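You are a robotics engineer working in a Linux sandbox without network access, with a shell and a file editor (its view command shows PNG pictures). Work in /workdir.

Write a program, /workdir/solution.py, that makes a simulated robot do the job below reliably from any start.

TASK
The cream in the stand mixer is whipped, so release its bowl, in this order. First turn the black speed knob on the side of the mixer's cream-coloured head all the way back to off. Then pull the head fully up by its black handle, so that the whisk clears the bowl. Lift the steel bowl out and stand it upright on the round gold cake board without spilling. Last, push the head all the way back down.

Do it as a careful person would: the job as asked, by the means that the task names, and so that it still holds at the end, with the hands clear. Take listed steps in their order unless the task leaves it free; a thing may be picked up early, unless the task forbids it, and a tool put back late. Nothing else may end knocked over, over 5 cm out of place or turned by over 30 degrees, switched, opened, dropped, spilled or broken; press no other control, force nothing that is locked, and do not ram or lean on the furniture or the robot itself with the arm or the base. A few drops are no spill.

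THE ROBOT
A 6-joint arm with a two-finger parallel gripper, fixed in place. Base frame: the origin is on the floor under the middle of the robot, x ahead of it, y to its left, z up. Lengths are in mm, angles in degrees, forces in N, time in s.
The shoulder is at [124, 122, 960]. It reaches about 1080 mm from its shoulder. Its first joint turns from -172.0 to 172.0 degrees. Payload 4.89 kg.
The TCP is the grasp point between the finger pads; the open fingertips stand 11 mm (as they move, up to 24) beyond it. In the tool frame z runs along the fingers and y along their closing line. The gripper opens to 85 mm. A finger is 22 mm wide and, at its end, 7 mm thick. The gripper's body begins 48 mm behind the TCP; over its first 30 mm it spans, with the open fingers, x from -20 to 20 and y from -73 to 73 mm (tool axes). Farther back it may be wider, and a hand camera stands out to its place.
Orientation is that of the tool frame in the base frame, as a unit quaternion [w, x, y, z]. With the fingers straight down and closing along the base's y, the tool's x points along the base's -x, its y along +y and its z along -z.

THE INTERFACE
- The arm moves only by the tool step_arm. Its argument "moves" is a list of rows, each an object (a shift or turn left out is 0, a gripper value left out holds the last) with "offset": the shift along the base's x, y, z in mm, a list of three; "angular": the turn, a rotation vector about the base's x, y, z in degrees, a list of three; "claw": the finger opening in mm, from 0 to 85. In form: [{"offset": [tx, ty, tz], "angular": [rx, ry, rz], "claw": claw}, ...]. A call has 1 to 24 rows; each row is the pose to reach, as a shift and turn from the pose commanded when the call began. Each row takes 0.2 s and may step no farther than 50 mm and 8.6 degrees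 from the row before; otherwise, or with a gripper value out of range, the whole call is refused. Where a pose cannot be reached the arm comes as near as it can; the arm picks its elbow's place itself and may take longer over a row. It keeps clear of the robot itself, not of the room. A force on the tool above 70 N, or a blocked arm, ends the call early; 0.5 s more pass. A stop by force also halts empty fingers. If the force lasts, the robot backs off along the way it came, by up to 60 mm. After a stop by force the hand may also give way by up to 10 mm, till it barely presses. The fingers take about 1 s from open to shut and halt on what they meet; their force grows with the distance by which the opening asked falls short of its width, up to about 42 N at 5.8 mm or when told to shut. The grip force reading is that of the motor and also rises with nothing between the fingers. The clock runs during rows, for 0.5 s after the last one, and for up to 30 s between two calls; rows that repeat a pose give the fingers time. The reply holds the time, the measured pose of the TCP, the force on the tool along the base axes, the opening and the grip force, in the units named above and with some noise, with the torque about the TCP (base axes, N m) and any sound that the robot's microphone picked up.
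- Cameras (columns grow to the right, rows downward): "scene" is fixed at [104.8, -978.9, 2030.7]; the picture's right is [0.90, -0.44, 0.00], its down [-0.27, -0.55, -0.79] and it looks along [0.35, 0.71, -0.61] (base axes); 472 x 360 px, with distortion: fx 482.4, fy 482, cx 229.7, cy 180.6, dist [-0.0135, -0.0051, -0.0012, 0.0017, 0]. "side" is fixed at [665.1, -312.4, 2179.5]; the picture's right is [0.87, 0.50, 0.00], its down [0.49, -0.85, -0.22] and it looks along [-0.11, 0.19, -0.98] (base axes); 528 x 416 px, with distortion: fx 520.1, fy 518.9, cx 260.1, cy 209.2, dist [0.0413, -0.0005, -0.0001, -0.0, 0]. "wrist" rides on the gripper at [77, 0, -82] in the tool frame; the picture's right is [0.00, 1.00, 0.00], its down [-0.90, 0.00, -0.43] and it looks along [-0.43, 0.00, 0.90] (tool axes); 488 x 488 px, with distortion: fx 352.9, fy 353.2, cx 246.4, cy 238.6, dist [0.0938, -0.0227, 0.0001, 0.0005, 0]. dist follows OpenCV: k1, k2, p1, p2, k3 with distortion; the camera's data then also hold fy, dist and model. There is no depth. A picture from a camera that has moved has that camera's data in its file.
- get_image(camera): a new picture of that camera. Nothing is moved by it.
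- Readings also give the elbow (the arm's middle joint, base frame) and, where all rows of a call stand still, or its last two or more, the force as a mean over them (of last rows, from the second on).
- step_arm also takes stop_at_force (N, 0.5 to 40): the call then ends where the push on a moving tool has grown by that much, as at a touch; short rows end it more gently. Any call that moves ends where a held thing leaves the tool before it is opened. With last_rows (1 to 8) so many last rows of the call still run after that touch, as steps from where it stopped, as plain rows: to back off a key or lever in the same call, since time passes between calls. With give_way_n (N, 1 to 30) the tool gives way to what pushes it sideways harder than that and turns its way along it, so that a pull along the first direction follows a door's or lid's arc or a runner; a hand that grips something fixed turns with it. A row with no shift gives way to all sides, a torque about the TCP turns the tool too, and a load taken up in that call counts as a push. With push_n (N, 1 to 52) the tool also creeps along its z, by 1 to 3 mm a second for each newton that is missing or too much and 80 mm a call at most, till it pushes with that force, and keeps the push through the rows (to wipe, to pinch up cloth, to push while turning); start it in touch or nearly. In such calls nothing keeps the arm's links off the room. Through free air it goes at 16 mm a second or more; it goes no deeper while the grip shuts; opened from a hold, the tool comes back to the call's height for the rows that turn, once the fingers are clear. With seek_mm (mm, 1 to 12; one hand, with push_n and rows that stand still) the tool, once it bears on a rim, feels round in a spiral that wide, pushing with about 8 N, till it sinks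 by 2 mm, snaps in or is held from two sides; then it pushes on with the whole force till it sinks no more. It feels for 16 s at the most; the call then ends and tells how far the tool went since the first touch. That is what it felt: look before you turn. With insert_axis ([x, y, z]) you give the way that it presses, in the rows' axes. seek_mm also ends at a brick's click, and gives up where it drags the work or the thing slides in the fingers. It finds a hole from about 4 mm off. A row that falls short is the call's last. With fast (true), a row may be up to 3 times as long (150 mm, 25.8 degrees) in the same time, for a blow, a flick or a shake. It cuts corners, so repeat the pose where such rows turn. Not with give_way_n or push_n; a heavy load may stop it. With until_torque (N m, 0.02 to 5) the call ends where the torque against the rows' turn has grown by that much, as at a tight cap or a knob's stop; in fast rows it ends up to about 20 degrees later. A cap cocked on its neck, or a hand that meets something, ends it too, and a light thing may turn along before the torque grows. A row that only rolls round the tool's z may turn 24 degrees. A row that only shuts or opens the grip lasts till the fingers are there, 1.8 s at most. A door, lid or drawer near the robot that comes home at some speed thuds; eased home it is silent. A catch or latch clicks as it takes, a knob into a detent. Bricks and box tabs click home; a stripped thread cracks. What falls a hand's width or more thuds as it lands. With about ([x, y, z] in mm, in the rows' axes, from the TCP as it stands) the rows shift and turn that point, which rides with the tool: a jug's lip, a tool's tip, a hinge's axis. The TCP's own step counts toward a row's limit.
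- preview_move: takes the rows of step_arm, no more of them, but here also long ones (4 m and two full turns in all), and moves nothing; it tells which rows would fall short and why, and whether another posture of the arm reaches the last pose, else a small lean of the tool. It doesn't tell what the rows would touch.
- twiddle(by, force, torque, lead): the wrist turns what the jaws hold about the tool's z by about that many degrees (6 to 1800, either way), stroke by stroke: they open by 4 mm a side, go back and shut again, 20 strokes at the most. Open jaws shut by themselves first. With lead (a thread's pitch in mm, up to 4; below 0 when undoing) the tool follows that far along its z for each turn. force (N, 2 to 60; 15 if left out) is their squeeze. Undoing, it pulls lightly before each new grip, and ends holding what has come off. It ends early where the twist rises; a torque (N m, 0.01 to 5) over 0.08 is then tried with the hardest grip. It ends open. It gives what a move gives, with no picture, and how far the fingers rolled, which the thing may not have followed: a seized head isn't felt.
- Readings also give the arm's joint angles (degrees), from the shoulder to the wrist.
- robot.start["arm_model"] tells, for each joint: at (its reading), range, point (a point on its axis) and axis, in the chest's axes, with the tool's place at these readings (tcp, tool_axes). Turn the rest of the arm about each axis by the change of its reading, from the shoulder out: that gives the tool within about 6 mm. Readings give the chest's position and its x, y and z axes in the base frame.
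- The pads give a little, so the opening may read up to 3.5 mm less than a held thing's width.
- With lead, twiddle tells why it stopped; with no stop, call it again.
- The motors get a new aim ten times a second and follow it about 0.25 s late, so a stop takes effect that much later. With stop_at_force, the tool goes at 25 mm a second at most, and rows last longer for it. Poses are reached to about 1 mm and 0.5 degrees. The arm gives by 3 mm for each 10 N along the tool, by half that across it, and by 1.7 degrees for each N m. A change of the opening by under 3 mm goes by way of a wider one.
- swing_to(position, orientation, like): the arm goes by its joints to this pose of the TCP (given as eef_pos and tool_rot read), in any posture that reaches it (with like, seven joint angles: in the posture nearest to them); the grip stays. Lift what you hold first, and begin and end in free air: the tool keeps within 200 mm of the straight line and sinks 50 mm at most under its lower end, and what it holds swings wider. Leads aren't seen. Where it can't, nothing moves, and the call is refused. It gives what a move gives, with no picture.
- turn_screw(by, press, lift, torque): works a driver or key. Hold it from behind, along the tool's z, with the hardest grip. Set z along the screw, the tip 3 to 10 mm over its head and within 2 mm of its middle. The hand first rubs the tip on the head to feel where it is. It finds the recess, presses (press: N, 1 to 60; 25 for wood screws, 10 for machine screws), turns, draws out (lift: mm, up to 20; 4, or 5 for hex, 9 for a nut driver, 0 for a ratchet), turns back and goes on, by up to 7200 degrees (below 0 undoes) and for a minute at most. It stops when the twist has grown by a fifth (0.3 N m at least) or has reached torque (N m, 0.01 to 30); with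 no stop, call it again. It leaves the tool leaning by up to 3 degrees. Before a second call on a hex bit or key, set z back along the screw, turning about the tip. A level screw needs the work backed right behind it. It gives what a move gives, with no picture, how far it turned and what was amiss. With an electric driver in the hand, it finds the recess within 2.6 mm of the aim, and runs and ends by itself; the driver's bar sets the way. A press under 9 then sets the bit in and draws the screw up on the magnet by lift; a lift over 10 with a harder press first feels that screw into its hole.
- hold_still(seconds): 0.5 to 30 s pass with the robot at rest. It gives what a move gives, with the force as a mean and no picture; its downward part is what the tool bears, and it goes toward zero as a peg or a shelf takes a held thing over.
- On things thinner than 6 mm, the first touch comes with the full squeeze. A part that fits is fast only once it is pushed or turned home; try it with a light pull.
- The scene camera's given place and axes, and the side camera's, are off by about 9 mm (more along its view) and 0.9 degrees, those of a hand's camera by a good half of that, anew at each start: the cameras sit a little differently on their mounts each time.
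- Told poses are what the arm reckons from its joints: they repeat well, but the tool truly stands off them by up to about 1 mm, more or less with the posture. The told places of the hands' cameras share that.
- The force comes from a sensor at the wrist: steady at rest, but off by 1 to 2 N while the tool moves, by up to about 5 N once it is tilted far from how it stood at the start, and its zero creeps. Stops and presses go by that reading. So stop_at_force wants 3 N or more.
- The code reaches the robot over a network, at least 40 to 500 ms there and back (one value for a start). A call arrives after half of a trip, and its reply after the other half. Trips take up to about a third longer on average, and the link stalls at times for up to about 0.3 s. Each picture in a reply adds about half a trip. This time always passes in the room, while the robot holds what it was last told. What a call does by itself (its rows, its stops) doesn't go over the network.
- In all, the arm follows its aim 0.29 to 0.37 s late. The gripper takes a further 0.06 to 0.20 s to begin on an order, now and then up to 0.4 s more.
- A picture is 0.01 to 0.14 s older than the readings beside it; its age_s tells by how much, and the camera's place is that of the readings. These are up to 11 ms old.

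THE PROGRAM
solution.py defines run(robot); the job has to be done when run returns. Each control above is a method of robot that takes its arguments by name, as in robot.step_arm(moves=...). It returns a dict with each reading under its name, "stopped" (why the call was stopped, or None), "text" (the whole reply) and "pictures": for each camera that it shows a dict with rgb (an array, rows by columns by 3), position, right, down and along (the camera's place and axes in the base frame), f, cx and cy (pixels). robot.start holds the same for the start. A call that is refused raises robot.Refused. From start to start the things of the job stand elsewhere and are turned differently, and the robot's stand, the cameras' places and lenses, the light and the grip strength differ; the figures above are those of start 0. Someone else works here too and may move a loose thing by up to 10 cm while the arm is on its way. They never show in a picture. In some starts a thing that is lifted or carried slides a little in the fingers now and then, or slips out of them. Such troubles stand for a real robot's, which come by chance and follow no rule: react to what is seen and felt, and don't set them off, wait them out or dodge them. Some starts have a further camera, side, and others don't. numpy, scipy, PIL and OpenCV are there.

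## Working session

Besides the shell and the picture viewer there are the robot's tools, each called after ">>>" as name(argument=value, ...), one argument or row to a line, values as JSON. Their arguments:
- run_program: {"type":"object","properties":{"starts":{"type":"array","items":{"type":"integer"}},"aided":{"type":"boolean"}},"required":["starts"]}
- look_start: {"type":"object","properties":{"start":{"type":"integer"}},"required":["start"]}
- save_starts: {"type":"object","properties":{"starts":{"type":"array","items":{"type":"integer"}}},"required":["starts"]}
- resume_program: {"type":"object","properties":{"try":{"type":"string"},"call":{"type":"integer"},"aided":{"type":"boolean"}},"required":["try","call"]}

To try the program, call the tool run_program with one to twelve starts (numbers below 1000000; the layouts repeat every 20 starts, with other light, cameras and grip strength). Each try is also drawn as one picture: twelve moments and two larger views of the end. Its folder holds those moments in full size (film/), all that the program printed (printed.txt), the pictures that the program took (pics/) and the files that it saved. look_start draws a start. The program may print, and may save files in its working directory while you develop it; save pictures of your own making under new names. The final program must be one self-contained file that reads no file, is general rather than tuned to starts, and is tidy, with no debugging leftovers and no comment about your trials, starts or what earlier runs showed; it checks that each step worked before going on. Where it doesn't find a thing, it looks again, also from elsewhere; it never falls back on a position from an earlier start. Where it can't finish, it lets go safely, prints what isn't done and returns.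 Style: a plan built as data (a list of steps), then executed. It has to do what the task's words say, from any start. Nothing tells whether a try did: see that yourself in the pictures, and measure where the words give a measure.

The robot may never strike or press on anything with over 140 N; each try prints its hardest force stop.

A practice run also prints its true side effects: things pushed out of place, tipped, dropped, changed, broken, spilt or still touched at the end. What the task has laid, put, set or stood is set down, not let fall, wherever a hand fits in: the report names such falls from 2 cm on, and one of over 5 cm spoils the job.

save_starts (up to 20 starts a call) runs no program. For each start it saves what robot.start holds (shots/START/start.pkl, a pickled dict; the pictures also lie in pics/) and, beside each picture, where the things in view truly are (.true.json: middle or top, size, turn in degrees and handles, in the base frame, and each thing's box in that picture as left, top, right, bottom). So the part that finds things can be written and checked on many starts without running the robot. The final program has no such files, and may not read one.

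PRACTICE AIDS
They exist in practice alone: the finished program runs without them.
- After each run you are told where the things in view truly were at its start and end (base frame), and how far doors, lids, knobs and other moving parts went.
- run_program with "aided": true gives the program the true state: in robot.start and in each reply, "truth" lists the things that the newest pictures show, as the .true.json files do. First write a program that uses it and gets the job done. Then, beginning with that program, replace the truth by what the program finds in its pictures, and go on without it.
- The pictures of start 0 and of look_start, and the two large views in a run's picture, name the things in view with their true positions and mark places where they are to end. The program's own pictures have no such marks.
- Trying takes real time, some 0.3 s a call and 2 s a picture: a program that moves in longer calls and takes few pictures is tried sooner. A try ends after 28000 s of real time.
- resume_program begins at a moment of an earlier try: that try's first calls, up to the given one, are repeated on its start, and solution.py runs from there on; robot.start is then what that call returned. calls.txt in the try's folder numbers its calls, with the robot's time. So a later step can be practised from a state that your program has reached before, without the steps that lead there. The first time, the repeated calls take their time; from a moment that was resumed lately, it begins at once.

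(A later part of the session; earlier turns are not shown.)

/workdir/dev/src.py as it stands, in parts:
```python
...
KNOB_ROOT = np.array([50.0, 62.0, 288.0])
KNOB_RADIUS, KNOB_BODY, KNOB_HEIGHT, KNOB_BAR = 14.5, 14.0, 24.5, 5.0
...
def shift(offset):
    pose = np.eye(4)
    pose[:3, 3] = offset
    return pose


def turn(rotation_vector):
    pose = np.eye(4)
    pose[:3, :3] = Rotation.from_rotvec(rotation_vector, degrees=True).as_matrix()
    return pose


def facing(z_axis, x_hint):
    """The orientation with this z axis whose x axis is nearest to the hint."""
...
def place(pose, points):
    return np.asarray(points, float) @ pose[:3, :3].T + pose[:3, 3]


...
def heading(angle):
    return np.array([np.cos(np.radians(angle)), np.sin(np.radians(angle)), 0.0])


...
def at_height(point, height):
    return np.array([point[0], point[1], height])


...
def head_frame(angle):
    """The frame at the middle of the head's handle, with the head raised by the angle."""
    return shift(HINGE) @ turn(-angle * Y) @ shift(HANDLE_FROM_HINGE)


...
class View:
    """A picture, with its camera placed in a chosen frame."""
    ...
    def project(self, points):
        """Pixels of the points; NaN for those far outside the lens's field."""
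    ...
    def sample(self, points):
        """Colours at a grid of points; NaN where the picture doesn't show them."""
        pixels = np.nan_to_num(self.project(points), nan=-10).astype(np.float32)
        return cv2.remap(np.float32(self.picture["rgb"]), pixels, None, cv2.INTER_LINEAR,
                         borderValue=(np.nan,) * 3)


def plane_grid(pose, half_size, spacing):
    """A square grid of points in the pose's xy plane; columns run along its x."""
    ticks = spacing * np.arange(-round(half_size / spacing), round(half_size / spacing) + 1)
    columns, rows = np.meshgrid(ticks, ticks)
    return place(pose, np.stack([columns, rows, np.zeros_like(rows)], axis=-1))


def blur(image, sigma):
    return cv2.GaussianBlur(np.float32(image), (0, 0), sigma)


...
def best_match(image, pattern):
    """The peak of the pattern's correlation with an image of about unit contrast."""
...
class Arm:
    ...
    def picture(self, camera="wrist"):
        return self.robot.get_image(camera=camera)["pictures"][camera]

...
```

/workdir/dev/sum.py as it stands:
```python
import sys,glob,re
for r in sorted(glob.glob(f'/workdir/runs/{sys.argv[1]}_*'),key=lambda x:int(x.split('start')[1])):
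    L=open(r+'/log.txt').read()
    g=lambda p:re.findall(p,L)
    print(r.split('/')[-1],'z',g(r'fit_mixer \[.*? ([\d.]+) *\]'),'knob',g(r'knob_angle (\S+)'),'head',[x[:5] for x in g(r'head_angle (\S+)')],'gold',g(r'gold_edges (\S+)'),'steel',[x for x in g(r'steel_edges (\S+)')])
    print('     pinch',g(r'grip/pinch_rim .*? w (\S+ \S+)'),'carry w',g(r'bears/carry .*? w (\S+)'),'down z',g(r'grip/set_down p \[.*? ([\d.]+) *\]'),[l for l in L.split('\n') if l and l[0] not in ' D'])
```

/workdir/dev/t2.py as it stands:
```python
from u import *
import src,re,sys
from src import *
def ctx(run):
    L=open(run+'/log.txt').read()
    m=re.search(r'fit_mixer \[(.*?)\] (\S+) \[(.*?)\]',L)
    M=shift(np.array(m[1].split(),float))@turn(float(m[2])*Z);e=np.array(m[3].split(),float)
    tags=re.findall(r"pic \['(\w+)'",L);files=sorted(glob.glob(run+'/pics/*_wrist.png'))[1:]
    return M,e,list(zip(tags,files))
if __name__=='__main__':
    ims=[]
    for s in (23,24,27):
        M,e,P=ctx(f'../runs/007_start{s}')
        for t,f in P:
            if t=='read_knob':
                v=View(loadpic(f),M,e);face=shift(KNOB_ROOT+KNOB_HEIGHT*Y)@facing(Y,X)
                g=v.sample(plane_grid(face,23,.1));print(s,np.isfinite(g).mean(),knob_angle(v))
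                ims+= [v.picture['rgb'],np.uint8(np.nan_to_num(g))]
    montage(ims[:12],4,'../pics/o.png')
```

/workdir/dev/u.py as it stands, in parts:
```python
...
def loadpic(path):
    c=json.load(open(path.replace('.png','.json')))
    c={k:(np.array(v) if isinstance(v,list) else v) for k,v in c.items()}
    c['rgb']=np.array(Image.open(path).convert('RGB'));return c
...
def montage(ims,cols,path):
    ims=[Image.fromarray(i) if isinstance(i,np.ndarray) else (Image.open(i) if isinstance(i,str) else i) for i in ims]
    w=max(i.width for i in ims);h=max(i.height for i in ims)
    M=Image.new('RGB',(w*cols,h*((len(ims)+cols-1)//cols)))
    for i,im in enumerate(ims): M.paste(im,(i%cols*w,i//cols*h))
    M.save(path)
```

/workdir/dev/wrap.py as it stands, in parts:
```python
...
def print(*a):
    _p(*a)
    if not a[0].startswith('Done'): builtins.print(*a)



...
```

>>> run_program(
  starts=[26,29,30,31,32,33,34,35,36,37,38,39],
)

```text
start 26: the program ran to its end; ended at 164 s after 79 calls; force stops 0; side effects: none; picture: runs/009_start26/film.png
truly, at the start (base frame, mm): stand mixer speed dial middle [736.0, -372.0, 1198.0], turned to 40.0 degrees (shut 0.0, open 120.0); stand mixer head middle [735.0, -268.0, 1196.0], turned to -0.0 degrees (shut 0.0, open 50.0); mixer bowl middle [664.0, -224.0, 1026.0], turned -135.0 degrees; cake board middle [822.0, 37.0, 911.0], turned 59.0 degrees
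truly, at the end (base frame, mm): stand mixer speed dial middle [736.0, -372.0, 1198.0], turned to 0.0 degrees (shut 0.0, open 120.0); stand mixer head middle [735.0, -268.0, 1196.0], turned to -0.0 degrees (shut 0.0, open 50.0); mixer bowl middle [810.0, 21.0, 988.0], turned -134.0 degrees; cake board middle [822.0, 39.0, 911.0], turned 60.0 degrees; stand mixer beater middle [677.0, -211.0, 1041.0], turned to 12428.0 degrees (shut 0.0, open 180.0)
truly, parts that move: stand mixer speed dial turns from 0 (shut) to 120 (open) degrees: 40 at the start, -0 to 40 on the way, 0 at the end; stand mixer head turns from 0 (shut) to 50 (open) degrees: -0 at the start, -0 to 50 on the way, -0 at the end; stand mixer beater turns from 0 (shut) to 180 (open) degrees: 5825.4 at the start, 5825.4 to 12428 on the way, 12428 at the end; microwave door turns from 0 (shut) to 100 (open) degrees: 0 at the start, 0 to 0 on the way, 0 at the end; top prep counter drawer slides from 0 (shut) to 475 (open) mm: 0 at the start, 0 to 0 on the way, 0 at the end; colouring pump slides from 0 (shut) to 13 (open) mm: -0 at the start, -0 to -0 on the way, -0 at the end
cameras ['scene', 'wrist', 'side']

start 29: the program ran to its end; ended at 155 s after 77 calls; force stops 0; side effects: none; picture: runs/009_start29/film.png
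truly, at the start (base frame, mm): stand mixer speed dial middle [700.0, -407.0, 1198.0], turned to 40.0 degrees (shut 0.0, open 120.0); stand mixer head middle [699.0, -303.0, 1196.0], turned to -0.0 degrees (shut 0.0, open 50.0); mixer bowl middle [629.0, -259.0, 1026.0], turned -135.0 degrees; cake board middle [888.0, -10.0, 911.0], turned 66.0 degrees
truly, at the end (base frame, mm): stand mixer speed dial middle [700.0, -407.0, 1198.0], turned to 0.0 degrees (shut 0.0, open 120.0); stand mixer head middle [699.0, -303.0, 1196.0], turned to -0.0 degrees (shut 0.0, open 50.0); mixer bowl middle [876.0, -23.0, 988.0], turned -129.0 degrees; cake board middle [888.0, -10.0, 911.0], turned 66.0 degrees; stand mixer beater middle [642.0, -246.0, 1041.0], turned to 11405.6 degrees (shut 0.0, open 180.0)
truly, parts that move: stand mixer speed dial turns from 0 (shut) to 120 (open) degrees: 40 at the start, -0 to 40 on the way, 0 at the end; stand mixer head turns from 0 (shut) to 50 (open) degrees: -0 at the start, -0 to 50 on the way, -0 at the end; stand mixer beater turns from 0 (shut) to 180 (open) degrees: 5587.8 at the start, 5587.8 to 11405.6 on the way, 11405.6 at the end; microwave door turns from 0 (shut) to 100 (open) degrees: 0 at the start, 0 to 0 on the way, 0 at the end; top prep counter drawer slides from 0 (shut) to 475 (open) mm: 0 at the start, 0 to 0 on the way, 0 at the end; colouring pump slides from 0 (shut) to 13 (open) mm: -0 at the start, -0 to -0 on the way, -0 at the end
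cameras ['scene', 'wrist', 'side']

start 30: the program ran to its end; ended at 144 s after 77 calls; force stops 0; side effects: none; picture: runs/009_start30/film.png
truly, at the start (base frame, mm): stand mixer speed dial middle [594.0, -372.0, 1198.0], turned to 40.0 degrees (shut 0.0, open 120.0); stand mixer head middle [593.0, -268.0, 1196.0], turned to -0.0 degrees (shut 0.0, open 50.0); mixer bowl middle [523.0, -224.0, 1026.0], turned -135.0 degrees; cake board middle [672.0, 18.0, 911.0], turned 47.0 degrees
truly, at the end (base frame, mm): stand mixer speed dial middle [594.0, -372.0, 1198.0], turned to 0.0 degrees (shut 0.0, open 120.0); stand mixer head middle [593.0, -268.0, 1196.0], turned to -0.0 degrees (shut 0.0, open 50.0); mixer bowl middle [658.0, 1.0, 988.0], turned -135.0 degrees; cake board middle [672.0, 18.0, 911.0], turned 47.0 degrees; stand mixer beater middle [536.0, -211.0, 1041.0], turned to 10743.2 degrees (shut 0.0, open 180.0)
truly, parts that move: stand mixer speed dial turns from 0 (shut) to 120 (open) degrees: 40 at the start, -0 to 40 on the way, 0 at the end; stand mixer head turns from 0 (shut) to 50 (open) degrees: -0 at the start, -0 to 50 on the way, -0 at the end; stand mixer beater turns from 0 (shut) to 180 (open) degrees: 5285.4 at the start, 5285.4 to 10743.2 on the way, 10743.2 at the end; microwave door turns from 0 (shut) to 100 (open) degrees: 0 at the start, 0 to 0 on the way, 0 at the end; colouring pump slides from 0 (shut) to 13 (open) mm: -0 at the start, -0 to -0 on the way, -0 at the end
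cameras ['scene', 'wrist', 'side']

start 31: the program ran to its end; ended at 158 s after 78 calls; force stops 0; side effects: none; picture: runs/009_start31/film.png
truly, at the start (base frame, mm): stand mixer speed dial middle [665.0, -372.0, 1198.0], turned to 40.0 degrees (shut 0.0, open 120.0); stand mixer head middle [664.0, -268.0, 1196.0], turned to -0.0 degrees (shut 0.0, open 50.0); mixer bowl middle [594.0, -224.0, 1026.0], turned -135.0 degrees; cake board middle [916.0, 77.0, 911.0], turned 29.0 degrees
truly, at the end (base frame, mm): stand mixer speed dial middle [665.0, -372.0, 1198.0], turned to 0.0 degrees (shut 0.0, open 120.0); stand mixer head middle [664.0, -268.0, 1196.0], turned to -0.0 degrees (shut 0.0, open 50.0); mixer bowl middle [909.0, 58.0, 988.0], turned -111.0 degrees; cake board middle [916.0, 77.0, 911.0], turned 29.0 degrees; stand mixer beater middle [607.0, -211.0, 1041.0], turned to 11340.8 degrees (shut 0.0, open 180.0)
truly, parts that move: stand mixer speed dial turns from 0 (shut) to 120 (open) degrees: 40 at the start, 0 to 40 on the way, 0 at the end; stand mixer head turns from 0 (shut) to 50 (open) degrees: -0 at the start, -0 to 50 on the way, -0 at the end; stand mixer beater turns from 0 (shut) to 180 (open) degrees: 5458.2 at the start, 5458.2 to 11340.8 on the way, 11340.8 at the end; microwave door turns from 0 (shut) to 100 (open) degrees: 0 at the start, 0 to 0 on the way, 0 at the end; top prep counter drawer slides from 0 (shut) to 475 (open) mm: 0 at the start, 0 to 0 on the way, 0 at the end; colouring pump slides from 0 (shut) to 13 (open) mm: -0 at the start, -0 to -0 on the way, -0 at the end; second prep counter drawer slides from 0 (shut) to 475 (open) mm: 0 at the start, 0 to 0 on the way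, 0 at the end
cameras ['scene', 'wrist', 'side']

start 32: the program ran to its end; ended at 144 s after 78 calls; force stops 0; side effects: none; picture: runs/009_start32/film.png
truly, at the start (base frame, mm): stand mixer speed dial middle [630.0, -407.0, 1198.0], turned to 40.0 degrees (shut 0.0, open 120.0); stand mixer head middle [629.0, -303.0, 1196.0], turned to -0.0 degrees (shut 0.0, open 50.0); mixer bowl middle [558.0, -259.0, 1026.0], turned -135.0 degrees; cake board middle [678.0, 93.0, 911.0], turned 10.0 degrees
truly, at the end (base frame, mm): stand mixer speed dial middle [630.0, -407.0, 1198.0], turned to 0.1 degrees (shut 0.0, open 120.0); stand mixer head middle [629.0, -303.0, 1196.0], turned to -0.0 degrees (shut 0.0, open 50.0); mixer bowl middle [664.0, 78.0, 988.0], turned -135.0 degrees; cake board middle [678.0, 93.0, 911.0], turned 10.0 degrees; stand mixer beater middle [571.0, -246.0, 1041.0], turned to 11226.4 degrees (shut 0.0, open 180.0)
truly, parts that move: stand mixer speed dial turns from 0 (shut) to 120 (open) degrees: 40 at the start, 0.1 to 40 on the way, 0.1 at the end; stand mixer head turns from 0 (shut) to 50 (open) degrees: -0 at the start, -0 to 50 on the way, -0 at the end; stand mixer beater turns from 0 (shut) to 180 (open) degrees: 5235 at the start, 5235 to 11226.4 on the way, 11226.4 at the end; microwave door turns from 0 (shut) to 100 (open) degrees: 0 at the start, 0 to 0 on the way, 0 at the end; top prep counter drawer slides from 0 (shut) to 475 (open) mm: 0 at the start, 0 to 0 on the way, 0 at the end; colouring pump slides from 0 (shut) to 13 (open) mm: -0 at the start, -0 to -0 on the way, -0 at the end
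cameras ['scene', 'wrist', 'side']

start 33: the program ran to its end; ended at 145 s after 77 calls; force stops 0; side effects: none; picture: runs/009_start33/film.png
truly, at the start (base frame, mm): stand mixer speed dial middle [700.0, -407.0, 1198.0], turned to 40.0 degrees (shut 0.0, open 120.0); stand mixer head middle [699.0, -303.0, 1196.0], turned to -0.0 degrees (shut 0.0, open 50.0); mixer bowl middle [629.0, -259.0, 1026.0], turned -135.0 degrees; cake board middle [865.0, 89.0, 911.0], turned -13.0 degrees
truly, at the end (base frame, mm): stand mixer speed dial middle [700.0, -407.0, 1198.0], turned to 0.0 degrees (shut 0.0, open 120.0); stand mixer head middle [699.0, -303.0, 1196.0], turned to -0.0 degrees (shut 0.0, open 50.0); mixer bowl middle [852.0, 73.0, 988.0], turned -130.0 degrees; cake board middle [865.0, 89.0, 911.0], turned -13.0 degrees; stand mixer beater middle [642.0, -246.0, 1041.0], turned to 10592.0 degrees (shut 0.0, open 180.0)
truly, parts that move: stand mixer speed dial turns from 0 (shut) to 120 (open) degrees: 40 at the start, -0 to 40 on the way, 0 at the end; stand mixer head turns from 0 (shut) to 50 (open) degrees: -0 at the start, -0 to 50 on the way, -0 at the end; stand mixer beater turns from 0 (shut) to 180 (open) degrees: 5177.4 at the start, 5177.4 to 10592 on the way, 10592 at the end; microwave door turns from 0 (shut) to 100 (open) degrees: 0 at the start, 0 to 0 on the way, 0 at the end; top prep counter drawer slides from 0 (shut) to 475 (open) mm: 0 at the start, 0 to 0 on the way, 0 at the end; colouring pump slides from 0 (shut) to 13 (open) mm: -0 at the start, -0 to -0 on the way, -0 at the end; second prep counter drawer slides from 0 (shut) to 475 (open) mm: 0 at the start, 0 to 0 on the way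, 0 at the end
cameras ['scene', 'wrist', 'side']

start 34: the program ran to its end; ended at 145 s after 78 calls; force stops 0; side effects: none; picture: runs/009_start34/film.png
truly, at the start (base frame, mm): stand mixer speed dial middle [700.0, -407.0, 1198.0], turned to 40.0 degrees (shut 0.0, open 120.0); stand mixer head middle [699.0, -303.0, 1196.0], turned to -0.0 degrees (shut 0.0, open 50.0); mixer bowl middle [629.0, -259.0, 1026.0], turned -135.0 degrees; cake board middle [729.0, 76.0, 911.0], turned -85.0 degrees
truly, at the end (base frame, mm): stand mixer speed dial middle [700.0, -407.0, 1198.0], turned to 0.0 degrees (shut 0.0, open 120.0); stand mixer head middle [699.0, -303.0, 1196.0], turned to -0.0 degrees (shut 0.0, open 50.0); mixer bowl middle [715.0, 63.0, 988.0], turned -135.0 degrees; cake board middle [729.0, 76.0, 911.0], turned -85.0 degrees; stand mixer beater middle [642.0, -246.0, 1041.0], turned to 10628.0 degrees (shut 0.0, open 180.0)
truly, parts that move: stand mixer speed dial turns from 0 (shut) to 120 (open) degrees: 40 at the start, -0 to 40 on the way, 0 at the end; stand mixer head turns from 0 (shut) to 50 (open) degrees: -0 at the start, -0 to 50 on the way, -0 at the end; stand mixer beater turns from 0 (shut) to 180 (open) degrees: 5249.4 at the start, 5249.4 to 10628 on the way, 10628 at the end; microwave door turns from 0 (shut) to 100 (open) degrees: 0 at the start, 0 to 0 on the way, 0 at the end
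cameras ['scene', 'wrist', 'side']

start 35: the program ran to its end; ended at 178 s after 79 calls; force stops 0; side effects: none; picture: runs/009_start35/film.png
truly, at the start (base frame, mm): stand mixer speed dial middle [665.0, -301.0, 1198.0], turned to 40.0 degrees (shut 0.0, open 120.0); stand mixer head middle [664.0, -197.0, 1196.0], turned to -0.0 degrees (shut 0.0, open 50.0); mixer bowl middle [594.0, -153.0, 1026.0], turned -135.0 degrees; cake board middle [837.0, 175.0, 911.0], turned 172.0 degrees
truly, at the end (base frame, mm): stand mixer speed dial middle [665.0, -301.0, 1198.0], turned to 0.0 degrees (shut 0.0, open 120.0); stand mixer head middle [664.0, -197.0, 1196.0], turned to -0.0 degrees (shut 0.0, open 50.0); mixer bowl middle [825.0, 160.0, 988.0], turned -130.0 degrees; cake board middle [837.0, 175.0, 911.0], turned 172.0 degrees; stand mixer beater middle [607.0, -140.0, 1041.0], turned to 12492.8 degrees (shut 0.0, open 180.0)
truly, parts that move: stand mixer speed dial turns from 0 (shut) to 120 (open) degrees: 40 at the start, -0 to 40 on the way, 0 at the end; stand mixer head turns from 0 (shut) to 50 (open) degrees: -0 at the start, -0 to 50 on the way, -0 at the end; stand mixer beater turns from 0 (shut) to 180 (open) degrees: 5501.4 at the start, 5501.4 to 12492.8 on the way, 12492.8 at the end; microwave door turns from 0 (shut) to 100 (open) degrees: 0 at the start, 0 to 0 on the way, 0 at the end; colouring pump slides from 0 (shut) to 13 (open) mm: -0 at the start, -0 to -0 on the way, -0 at the end
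cameras ['scene', 'wrist', 'side']

start 36: the program ran to its end; ended at 179 s after 80 calls; force stops 0; side effects: none; picture: runs/009_start36/film.png
truly, at the start (base frame, mm): stand mixer speed dial middle [700.0, -336.0, 1198.0], turned to 40.0 degrees (shut 0.0, open 120.0); stand mixer head middle [699.0, -232.0, 1196.0], turned to -0.0 degrees (shut 0.0, open 50.0); mixer bowl middle [629.0, -188.0, 1026.0], turned -135.0 degrees; cake board middle [765.0, 181.0, 911.0], turned 25.0 degrees
truly, at the end (base frame, mm): stand mixer speed dial middle [700.0, -336.0, 1198.0], turned to 0.0 degrees (shut 0.0, open 120.0); stand mixer head middle [699.0, -232.0, 1196.0], turned to -0.0 degrees (shut 0.0, open 50.0); mixer bowl middle [751.0, 164.0, 988.0], turned -135.0 degrees; cake board middle [765.0, 181.0, 911.0], turned 25.0 degrees; stand mixer beater middle [642.0, -175.0, 1041.0], turned to 12744.8 degrees (shut 0.0, open 180.0)
truly, parts that move: stand mixer speed dial turns from 0 (shut) to 120 (open) degrees: 40 at the start, -0 to 40 on the way, 0 at the end; stand mixer head turns from 0 (shut) to 50 (open) degrees: -0 at the start, -0 to 50 on the way, -0 at the end; stand mixer beater turns from 0 (shut) to 180 (open) degrees: 5836.2 at the start, 5836.2 to 12744.8 on the way, 12744.8 at the end; microwave door turns from 0 (shut) to 100 (open) degrees: 0 at the start, 0 to 0 on the way, 0 at the end; colouring pump slides from 0 (shut) to 13 (open) mm: -0 at the start, -0 to -0 on the way, -0 at the end
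cameras ['scene', 'wrist', 'side']

start 37: the program ran to its end; ended at 145 s after 77 calls; force stops 0; side effects: none; picture: runs/009_start37/film.png
truly, at the start (base frame, mm): stand mixer speed dial middle [665.0, -301.0, 1198.0], turned to 40.0 degrees (shut 0.0, open 120.0); stand mixer head middle [664.0, -197.0, 1196.0], turned to -0.0 degrees (shut 0.0, open 50.0); mixer bowl middle [594.0, -153.0, 1026.0], turned -135.0 degrees; cake board middle [812.0, 85.0, 911.0], turned -115.0 degrees; stand mixer beater middle [607.0, -140.0, 1041.0], turned to 2509.8 degrees (shut 0.0, open 180.0); stand mixer middle [656.0, -190.0, 1022.0], turned -135.0 degrees
truly, at the end (base frame, mm): stand mixer speed dial middle [665.0, -301.0, 1198.0], turned to 0.0 degrees (shut 0.0, open 120.0); stand mixer head middle [664.0, -197.0, 1196.0], turned to -0.0 degrees (shut 0.0, open 50.0); mixer bowl middle [798.0, 73.0, 988.0], turned -135.0 degrees; cake board middle [812.0, 85.0, 911.0], turned -115.0 degrees; stand mixer beater middle [607.0, -140.0, 1041.0], turned to 10577.6 degrees (shut 0.0, open 180.0)
truly, parts that move: stand mixer speed dial turns from 0 (shut) to 120 (open) degrees: 40 at the start, -0 to 40 on the way, 0 at the end; stand mixer head turns from 0 (shut) to 50 (open) degrees: -0 at the start, -0 to 50 on the way, -0 at the end; stand mixer beater turns from 0 (shut) to 180 (open) degrees: 2509.8 at the start, 2509.8 to 10577.6 on the way, 10577.6 at the end; microwave door turns from 0 (shut) to 100 (open) degrees: 0 at the start, 0 to 0 on the way, 0 at the end
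cameras ['scene', 'wrist', 'side']

start 38: the program ran to its end; ended at 146 s after 78 calls; force stops 0; side effects: none; picture: runs/009_start38/film.png
truly, at the start (base frame, mm): stand mixer speed dial middle [736.0, -372.0, 1198.0], turned to 40.0 degrees (shut 0.0, open 120.0); stand mixer head middle [735.0, -268.0, 1196.0], turned to -0.0 degrees (shut 0.0, open 50.0); mixer bowl middle [664.0, -224.0, 1026.0], turned -135.0 degrees; cake board middle [792.0, 58.0, 911.0], turned -18.0 degrees
truly, at the end (base frame, mm): stand mixer speed dial middle [736.0, -372.0, 1198.0], turned to 0.0 degrees (shut 0.0, open 120.0); stand mixer head middle [735.0, -268.0, 1196.0], turned to -0.0 degrees (shut 0.0, open 50.0); mixer bowl middle [779.0, 42.0, 988.0], turned -134.0 degrees; cake board middle [792.0, 58.0, 911.0], turned -18.0 degrees; stand mixer beater middle [677.0, -211.0, 1041.0], turned to 10836.8 degrees (shut 0.0, open 180.0)
truly, parts that move: stand mixer speed dial turns from 0 (shut) to 120 (open) degrees: 40 at the start, -0 to 40 on the way, 0 at the end; stand mixer head turns from 0 (shut) to 50 (open) degrees: -0 at the start, -0 to 50 on the way, -0 at the end; stand mixer beater turns from 0 (shut) to 180 (open) degrees: 5343 at the start, 5343 to 10836.8 on the way, 10836.8 at the end; microwave door turns from 0 (shut) to 100 (open) degrees: 0 at the start, 0 to 0 on the way, 0 at the end; colouring pump slides from 0 (shut) to 13 (open) mm: -0 at the start, -0 to -0 on the way, -0 at the end
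cameras ['scene', 'wrist', 'side']

start 39: the program ran to its end; ended at 144 s after 77 calls; force stops 0; side effects: none; picture: runs/009_start39/film.png
truly, at the start (base frame, mm): stand mixer speed dial middle [736.0, -372.0, 1198.0], turned to 40.0 degrees (shut 0.0, open 120.0); stand mixer head middle [735.0, -268.0, 1196.0], turned to -0.0 degrees (shut 0.0, open 50.0); mixer bowl middle [664.0, -224.0, 1026.0], turned -135.0 degrees; cake board middle [881.0, 27.0, 911.0], turned -100.0 degrees
truly, at the end (base frame, mm): stand mixer speed dial middle [736.0, -372.0, 1198.0], turned to 0.0 degrees (shut 0.0, open 120.0); stand mixer head middle [735.0, -268.0, 1196.0], turned to -0.0 degrees (shut 0.0, open 50.0); mixer bowl middle [870.0, 13.0, 988.0], turned -130.0 degrees; cake board middle [881.0, 27.0, 911.0], turned -100.0 degrees; stand mixer beater middle [678.0, -211.0, 1041.0], turned to 10570.4 degrees (shut 0.0, open 180.0)
truly, parts that move: stand mixer speed dial turns from 0 (shut) to 120 (open) degrees: 40 at the start, -0 to 40 on the way, 0 at the end; stand mixer head turns from 0 (shut) to 50 (open) degrees: -0 at the start, -0 to 50 on the way, -0 at the end; stand mixer beater turns from 0 (shut) to 180 (open) degrees: 5285.4 at the start, 5285.4 to 10570.4 on the way, 10570.4 at the end; microwave door turns from 0 (shut) to 100 (open) degrees: 0 at the start, 0 to 0 on the way, 0 at the end; colouring pump slides from 0 (shut) to 13 (open) mm: -0 at the start, -0 to -0 on the way, -0 at the end
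cameras ['scene', 'wrist', 'side']
```

```bash
cd /workdir/dev; python3 sum.py 009
```

```text
009_start26 z ['910.1'] knob ['33', '2'] head ['0.049', '49.87', '49.72', '0.046'] gold ['0.93', '0.07', '0.43'] steel ['0.93', '0.58', '0.36', '0.93']
     pinch ['3.9 21.7'] carry w ['5.7', '4.5', '3.9'] down z ['158.1'] []
009_start29 z ['909.4'] knob ['33', '2'] head ['0.099', '49.83', '49.88', '0.141'] gold ['0.94', '0.08', '0.43'] steel ['0.92', '0.5', '0.38', '0.94']
     pinch ['3.6 23.4'] carry w ['4.8', '4.8', '4.8'] down z ['136.3'] []
009_start30 z ['910.7'] knob ['32', '2'] head ['-2.48', '49.86', '49.81', '0.056'] gold ['0.94', '0.11', '0.42'] steel ['0.92', '0.54', '0.33', '0.93']
     pinch ['3.6 34.4'] carry w ['3.6', '3.6', '3.6'] down z ['135.3'] []
009_start31 z ['910.7'] knob ['29', '2'] head ['-0.05', '49.82', '49.82', '-0.06'] gold ['0.92', '0.09', '0.43'] steel ['0.92', '0.59', '0.38', '0.91']
     pinch ['3.6 34.6'] carry w ['3.6', '3.9', '3.9'] down z ['135.9'] []
009_start32 z ['910.6'] knob ['31', '2'] head ['0.099', '49.93', '49.83', '0.069'] gold ['0.95', '0.12', '0.43'] steel ['0.93', '0.53', '0.42', '0.95']
     pinch ['3.5 33.1'] carry w ['3.9', '3.9', '3.9'] down z ['137.6'] []
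009_start33 z ['911.1'] knob ['41', '2'] head ['0.099', '49.81', '49.81', '0.085'] gold ['0.94', '0.09', '0.43'] steel ['0.92', '0.55', '0.36', '0.93']
     pinch ['3.3 30.6'] carry w ['4.0', '4.0', '4.0'] down z ['136.7'] []
009_start34 z ['909.5'] knob ['37', '2'] head ['-2.48', '49.88', '49.88', '0.024'] gold ['0.94', '0.11', '0.42'] steel ['0.92', '0.53', '0.45', '0.94']
     pinch ['3.6 31.9'] carry w ['4.0', '4.0', '4.0'] down z ['135.9'] []
009_start35 z ['911.2'] knob ['39', '1'] head ['-0.05', '49.82', '49.72', '-0.02'] gold ['0.91', '0.1', '0.42'] steel ['0.92', '0.52', '0.36', '0.92']
     pinch ['3.9 28.6'] carry w ['4.3', '4.3', '4.3'] down z ['137.'] []
009_start36 z ['911.5'] knob ['41', '3'] head ['-0.10', '49.78', '49.73', '-0.04'] gold ['0.96', '0.09', '0.43'] steel ['0.94', '0.56', '0.39', '0.95']
     pinch ['3.0 34.1'] carry w ['3.4', '3.4', '3.4'] down z ['134.9'] []
009_start37 z ['910.8'] knob ['32', '2'] head ['-2.48', '49.79', '49.74', '0.021'] gold ['0.94', '0.06', '0.42'] steel ['0.93', '0.59', '0.35', '0.92']
     pinch ['4.0 18.0'] carry w ['5.6', '5.9', '5.9'] down z ['137.3'] []
009_start38 z ['909.8'] knob ['37', '3'] head ['0.049', '49.86', '49.86', '0.065'] gold ['0.94', '0.09', '0.42'] steel ['0.93', '0.61', '0.42', '0.94']
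     pinch ['3.2 38.1'] carry w ['3.2', '3.2', '3.2'] down z ['152.4'] []
009_start39 z ['913.1'] knob ['37', '2'] head ['-0.20', '49.74', '49.69', '-0.18'] gold ['0.94', '0.09', '0.43'] steel ['0.93', '0.58', '0.37', '0.93']
     pinch ['3.6 28.4'] carry w ['4.0', '4.0', '4.0'] down z ['136.1'] []
```

```bash
cd /workdir/dev; for s in 26 38; do sed -n '/pinch_rim/,/back_off/p' ../runs/009_start$s/log.txt | sed 's/  */ /g' | cut -c1-130; done; sed -n '/read_head/,/back_off/p' ../runs/009_start30/log.txt | head -8 | sed 's/  */ /g' | cut -c1-150; cat > t4.py <<'E'
from t2 import *
ims=[]
for s in (31,36):
    M,e,P=ctx(f'../runs/009_start{s}')
    f=[f for t,f in P if t=='read_knob'][0]
    v=View(loadpic(f),M,e);face=shift(KNOB_ROOT+KNOB_HEIGHT*Y)@facing(Y,X)
    ims+=[v.picture['rgb'],np.uint8(np.nan_to_num(v.sample(plane_grid(face,23,.1))))]
for s in (30,34,37,31):
    M,e,P=ctx(f'../runs/009_start{s}')
    f=[f for t,f in P if t=='read_head'][0]
    v=View(loadpic(f),M,e);im=v.picture['rgb'].copy()
    for a,c in((0,(0,255,0)),(-2.48,(255,0,0))):
        for q in v.project(place(head_frame(a),[[0,y,z] for z in(-9,0,9) for y in(-24,0,24)])):cv2.circle(im,tuple(int(x) for x in q),2,c,-1)
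    ims.append(im)
montage(ims,4,'../pics/o.png')
E
python3 t4.py
```

```text
 [46] t95 approach/pinch_rim p [225.7 -93.6 175.5] F [-1.7 -0.4 1.7] T [ 0.06 -0.33 -0.01] w 30.9 0.0 q [-19. 97.] 
 [47] t96 bears/pinch_rim p [225.9 -93.6 175.5] F [-1.6 -0.1 1.9] T [ 0.04 -0.34 0.02] w 30.9 0.1 q [-19. 97.] 
 [48] t98 grip/pinch_rim p [225.7 -93.6 175.4] F [ 0.3 -2.1 2.3] T [-0.37 -0.38 -0.08] w 3.9 21.7 q [-19. 97.] 
 [49] t101 carry/take_bowl p [224.8 -93.7 197.8] F [-1.6 0.4 -0.6] T [-0.61 -0.55 -0.01] w 5.1 22.3 q [-19. 95.] 
 [50] t102 bears/carry p [224.6 -93.5 198.1] F [-1.5 0.1 -5.5] T [-0.57 -0.55 -0.03] w 5.7 22.5 q [-19. 95.] 
 [51] t108 carry/carry_to_board p [ 282. -314.7 164.1] F [-1.8 -0.8 -2.5] T [-0.25 -0.42 -0.03] w 4.5 21.9 q [ 1. 74.] 
 [52] t110 bears/carry p [ 282.1 -314.6 164.1] F [-1.8 -0.1 -3.3] T [-0.32 -0.35 0. ] w 4.5 21.8 q [ 1. 74.] 
 [53] t111 carry/carry_to_board p [ 297.4 -370.9 162.6] F [-2. 0.6 -3.8] T [-0.34 -0.44 0. ] w 3.9 21.0 q [ 5. 64.] 
 [54] t113 bears/carry p [ 297.4 -370.8 162.9] F [-1.7 0.7 -3.7] T [-0.35 -0.45 -0.01] w 3.9 21.6 q [ 5. 65.] 
 [55] pic ['move_bowl', 'carry_out']
 == gold_edges 0.07 [ 272.5 -280.5 3. ] base [827.5 34.9 913.1]
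 [56] t115 set_down/move_bowl p [ 297.1 -370.9 161.4] F [-1.9 0.5 -4.6] T [-0.34 -0.42 -0.03] w 3.9 20.9 q [ 5. 65.] stopped in ro
 [57] t116 bears/set_down p [ 297.2 -371.1 161.6] F [-1.8 0.9 -4. ] T [-0.38 -0.44 0.01] w 3.9 20.8 q [ 5. 65.] 
 [58] t118 set_down/move_bowl p [ 297.4 -371.5 160. ] F [-1.2 -2.5 -0.7] T [-0.37 -0.4 0. ] w 3.6 20.8 q [ 5. 65.] 
 [59] t119 bears/set_down p [ 297.5 -371.5 160. ] F [-1. -2.5 -0.4] T [-0.38 -0.39 0.01] w 3.6 21.0 q [ 5. 65.] 
 [60] t121 set_down/move_bowl p [ 297.7 -371.8 157.8] F [-0.1 -2.1 0.6] T [-0.37 -0.35 0. ] w 3.6 21.1 q [ 5. 65.] 
 [61] t122 bears/set_down p [ 297.8 -371.6 157.8] F [-0.7 -1.3 1.4] T [-0.33 -0.38 -0.05] w 3.6 20.5 q [ 5. 65.] 
 [62] t125 grip/set_down p [ 297.4 -371.6 158.1] F [-2. -0.3 1.6] T [ 0.06 -0.34 0. ] w 30.0 0.0 q [ 5. 65.] 
 [63] t127 back_off/set_down p [ 334.8 -366.1 215.5] F [-1.4 0.1 1.7] T [ 0.03 -0.33 0.02] w 30.0 0.1 q [ 7. 64.] 
 [46] t83 approach/pinch_rim p [225.3 -93.7 174.5] F [ 0.6 0.7 -2.8] T [-0.09 0.23 0.05] w 29.6 0.0 q [-19. 97.] 
 [47] t84 bears/pinch_rim p [225.4 -93.7 174.6] F [ 0.4 0.8 -3. ] T [-0.09 0.22 0.07] w 29.6 0.1 q [-19. 97.] 
 [48] t87 grip/pinch_rim p [224.6 -93.5 174. ] F [ 0.6 0.4 -5.2] T [-0.88 0.04 0.02] w 3.2 38.1 q [-19. 97.] 
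 [49] t89 carry/take_bowl p [225.1 -93.9 203.2] F [ 0.9 -1.1 -5.8] T [-0.42 0.26 0.07] w 8.4 11.2 q [-19. 94.] 
 [50] t91 bears/carry p [225.2 -94.4 201.8] F [ 0.4 0.5 -10.7] T [-0.92 -0.04 0.05] w 3.2 38.0 q [-19. 94.] 
 [51] t97 carry/carry_to_board p [ 314.3 -315.5 172.3] F [ 0.4 -0.1 -10.9] T [-0.84 -0.02 0.01] w 3.2 37.3 q [ 3. 76.] 
 [52] t98 carry/carry_to_board p [ 314.3 -315.3 162.8] F [ 0.4 0.5 -9.7] T [-0.88 -0.13 0.03] w 3.2 37.7 q [ 3. 77.] 
 [53] t99 bears/carry p [ 314.4 -315.4 162.9] F [ 0.3 0.1 -10.7] T [-0.85 -0.06 0.02] w 3.2 37.5 q [ 3. 77.] 
 [54] t101 carry/carry_to_board p [ 334.9 -365.1 162.1] F [ -0.1 0.3 -11.1] T [-0.88 -0.04 0.02] w 3.2 37.7 q [ 7. 70.] 
 [55] t102 bears/carry p [ 335. -365.7 162. ] F [ 0.3 1.6 -10.8] T [-1.02 -0.01 0.13] w 3.2 37.9 q [ 7. 70.] 
 [56] pic ['move_bowl', 'carry_out']
 == gold_edges 0.09 [ 307. -273. 3.] base [797.7 54.7 912.8]
 [57] t105 set_down/move_bowl p [ 335.2 -365.6 152.1] F [-0. -0.4 -8.4] T [-0.84 0.08 0.05] w 3.2 38.0 q [ 7. 71.] stopped in row 
 [58] t106 bears/set_down p [ 334.7 -365.4 152.3] F [ 0.6 0.1 -9.6] T [-0.91 0. 0.04] w 3.2 38.2 q [ 7. 71.] 
 [59] t108 set_down/move_bowl p [ 335.4 -365.9 152.1] F [ 0.6 -2.1 -3. ] T [-0.76 0.1 0.01] w 3.2 37.5 q [ 7. 71.] 
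 [60] t109 bears/set_down p [ 335.4 -365.9 152.1] F [ 0.2 -1.8 -3. ] T [-0.83 0.07 0.08] w 3.2 38.0 q [ 7. 71.] 
 [61] t111 grip/set_down p [ 336.2 -366.6 152.4] F [ 0.5 0.4 -2.2] T [-0.05 0.18 0.02] w 30.0 0.0 q [ 7. 70.] 
 [62] t113 back_off/set_down p [ 371.9 -361. 208.4] F [ 0.1 0.2 -3.1] T [-0.04 0.19 0.01] w 30.0 0.0 q [ 9. 69.] 
 [28] t48 read_head/swing_head p [359.4 0.4 310.6] F [-3. 0.1 -3.2] T [ 0.07 0.33 -0.05] w 44.7 0.1 q [-24. 140.] 
 [29] pic ['read_head', 'swing_head']
 == head_angle -2.4868995751603507e-14
 [30] t51 approach/swing_head p [308.2 0. 290.1] F [-3. -0.7 -3.8] T [ 0.11 0.4 -0.13] w 44.7 0.2 q [-28. 140.] 
 [31] t52 grip/swing_head p [308.2 0. 290.2] F [-3.7 -0.5 -3.6] T [0.35 0.42 0.04] w 10.7 38.5 q [-28. 140.] 
 [32] t58 swing_head/raise_head p [168.3 0.5 497.8] F [-1.3 -0.4 -5.3] T [-0.01 -0.01 -0.01] w 10.7 37.8 q [-36. 81.] 
 [33] t61 swing_head/raise_head p [157.3 0.5 504.4] F [ 0.6 0.8 -6.5] T [-0.01 0.18 -0.01] w 10.7 37.7 q [-37. 77.] stopped in row 17: the force on th
 [34] t64 grip/swing_head p [157.3 0.5 504.4] F [-1.1 0.5 -2.6] T [-0.01 0.18 0.01] w 45.1 0.1 q [-37. 77.] 
```

View /workdir/pics/o.png

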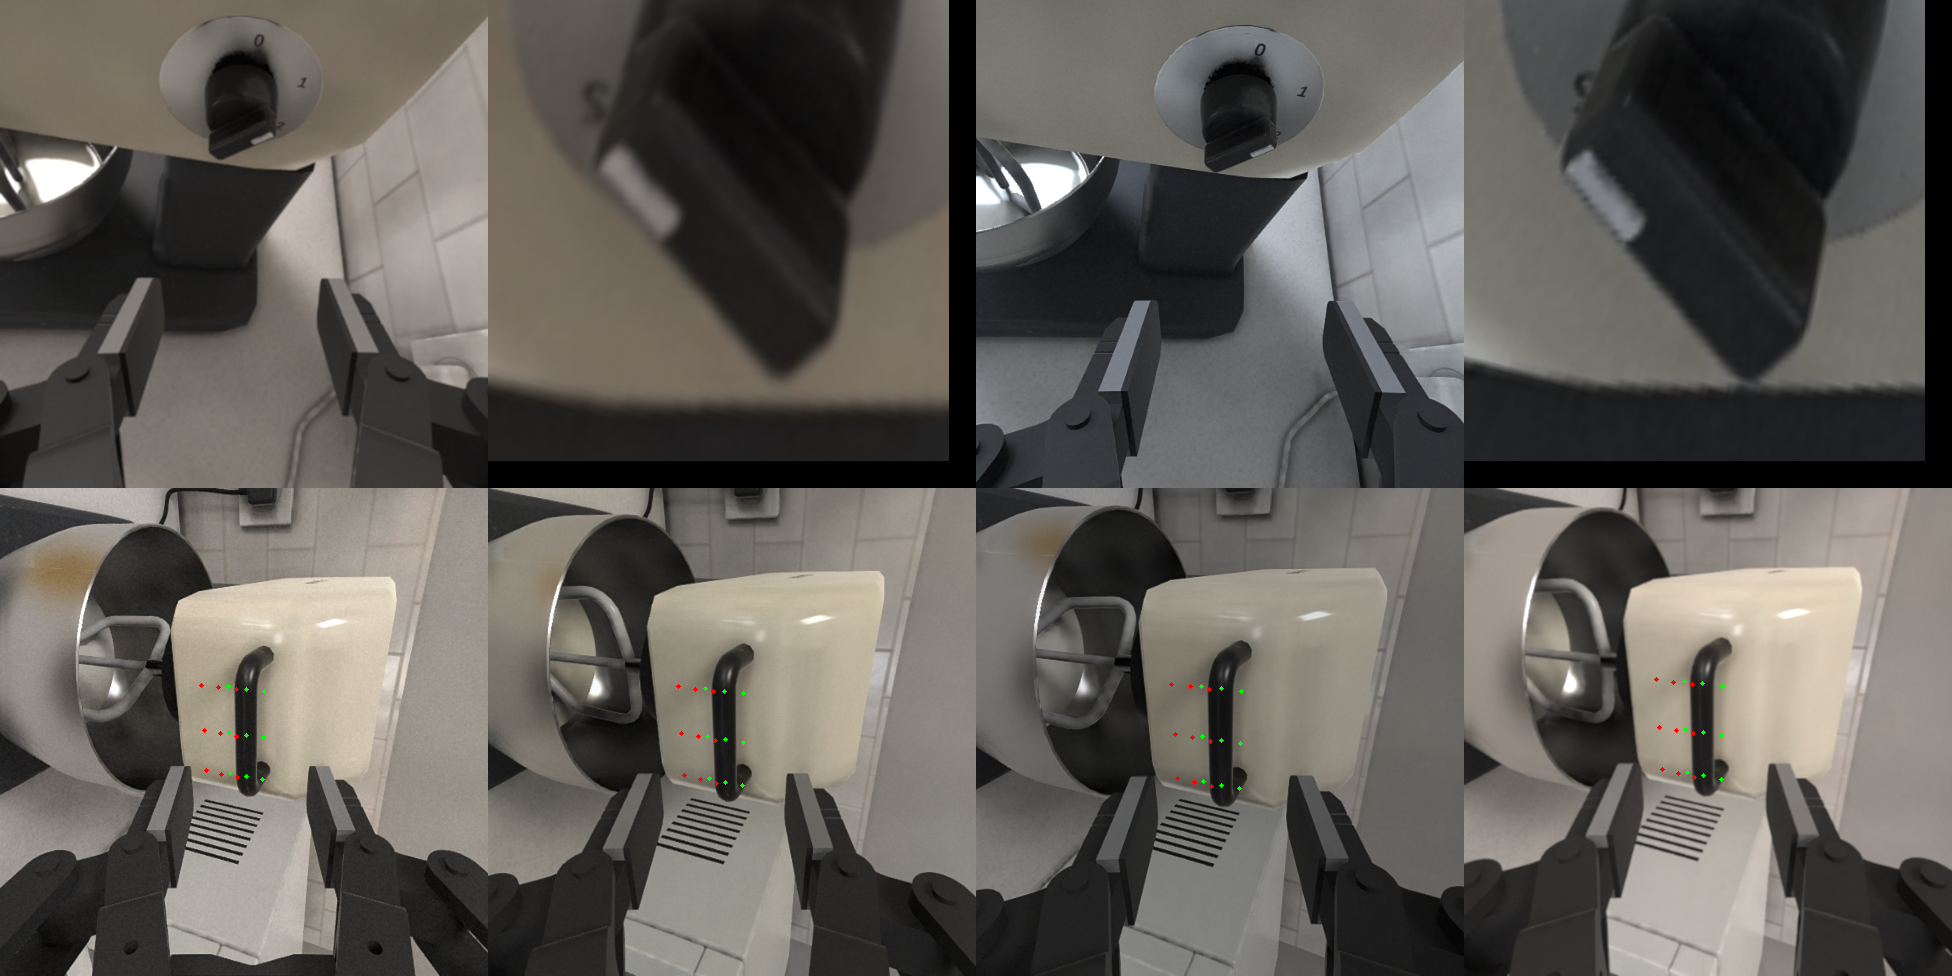

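```bash
cd /workdir/dev; cat > t5.py <<'E'
from t2 import *
from scipy.optimize import minimize
D=[]
for r in sorted(glob.glob('../runs/00[79]*')):
    M,e,P=ctx(r);F=[f for t,f in P if t=='read_knob']
    for i,f in enumerate(F):D.append((View(loadpic(f),M,e),40 if i<len(F)/2 else 0,r[8:11]))
def prep(view,H,spacing=.5):
    face=shift(KNOB_ROOT+H*Y)@facing(Y,X)
    grey=view.sample(plane_grid(face,23,spacing)).mean(axis=-1)
    dark,light=np.nanpercentile(grey,[15,70])
    return np.clip((blur(np.nan_to_num(grey,nan=dark),1)-dark)/(light-dark+1),0,1),place(np.linalg.inv(face),view.eye)
def score(image,eye,angle,p,spacing=.5):
    R,B,H,W,L,pw,p0,p1=p;half=round(19/spacing)
    def paint(canvas, points, shade):
        flat = eye[:2] + (points[:, :2] - eye[:2]) * eye[2] / (eye[2] - points[:, 2:])
        hull = cv2.convexHull(np.int32(np.round((flat / spacing + half) * 16)))
        cv2.fillConvexPoly(canvas, hull, shade, cv2.LINE_AA, 4)
    def box(xs, ys, zs):return np.array([[x, y, z] for x in xs for y in ys for z in zs], float)
    body=np.array([at_height(R*heading(a),z) for a in range(0,360,10) for z in(-H,B-H)])
    c=np.full((2*half+1,)*2,255,np.uint8);paint(c,body,0);T=turn(-angle*Z)
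    paint(c,place(T,box([-W/2,W/2],[-L,L],[B-H,0])),0);paint(c,place(T,box([-pw,pw],[-p0,-p1],[.5])),255)
    return best_match(image,blur(c,1))[0]
def cost(p):return -np.mean([score(*prep(v,p[2]),a,p) for v,a,r in D if r=='007'])
p0=np.array([14.5,14,24.5,5,14.5,1,14,6]);print(cost(p0))
p=p0.copy();c=cost(p)
for step in(1,1,.5,.5,.25):
    for i in range(8):
        for sg in(1,-1):
            while 1:
                q=p.copy();q[i]+=sg*step;d=cost(q)
                if d<c-1e-4:p,c=q,d
                else:break
print(p,c)
for pp in(p0,p):
    out=[]
    for v,a,r in D:
        im,eye=prep(v,pp[2]);S=[score(im,eye,x,pp) for x in range(-15,136)];out.append((r,int(np.argmax(S))-15,round(max(S),2)))
    for r in('007','009'):print(r,[o[1:] for o in out if o[0]==r])
E
python3 t5.py
```

```text
-0.9433269103368124
[15.   13.5  25.5   6.   14.5   1.25 14.    4.75] -0.9558419519000583
007 [(43, 0.95), (1, 0.94), (42, 0.95), (1, 0.95), (42, 0.95), (42, 0.95), (2, 0.94), (2, 0.94), (44, 0.94), (1, 0.95), (42, 0.95), (1, 0.94), (42, 0.95), (1, 0.94), (44, 0.95), (1, 0.94), (42, 0.95), (1, 0.94)]
009 [(34, 0.84), (2, 0.8), (34, 0.86), (2, 0.8), (32, 0.84), (2, 0.81), (29, 0.88), (2, 0.83), (31, 0.82), (2, 0.77), (40, 0.83), (2, 0.81), (37, 0.81), (2, 0.78), (39, 0.8), (1, 0.72), (41, 0.81), (3, 0.77), (32, 0.85), (1, 0.81), (37, 0.85), (3, 0.8), (37, 0.82), (2, 0.78)]
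007 [(44, 0.96), (1, 0.96), (43, 0.96), (1, 0.96), (43, 0.96), (43, 0.96), (1, 0.95), (1, 0.96), (44, 0.97), (1, 0.96), (43, 0.97), (1, 0.95), (43, 0.96), (1, 0.95), (43, 0.97), (1, 0.96), (43, 0.96), (1, 0.95)]
009 [(36, 0.84), (2, 0.78), (38, 0.86), (3, 0.79), (37, 0.84), (2, 0.8), (33, 0.88), (2, 0.81), (38, 0.82), (3, 0.75), (36, 0.83), (2, 0.8), (37, 0.81), (1, 0.76), (35, 0.78), (4, 0.7), (39, 0.82), (4, 0.76), (37, 0.85), (2, 0.8), (39, 0.85), (3, 0.79), (39, 0.82), (2, 0.76)]
```

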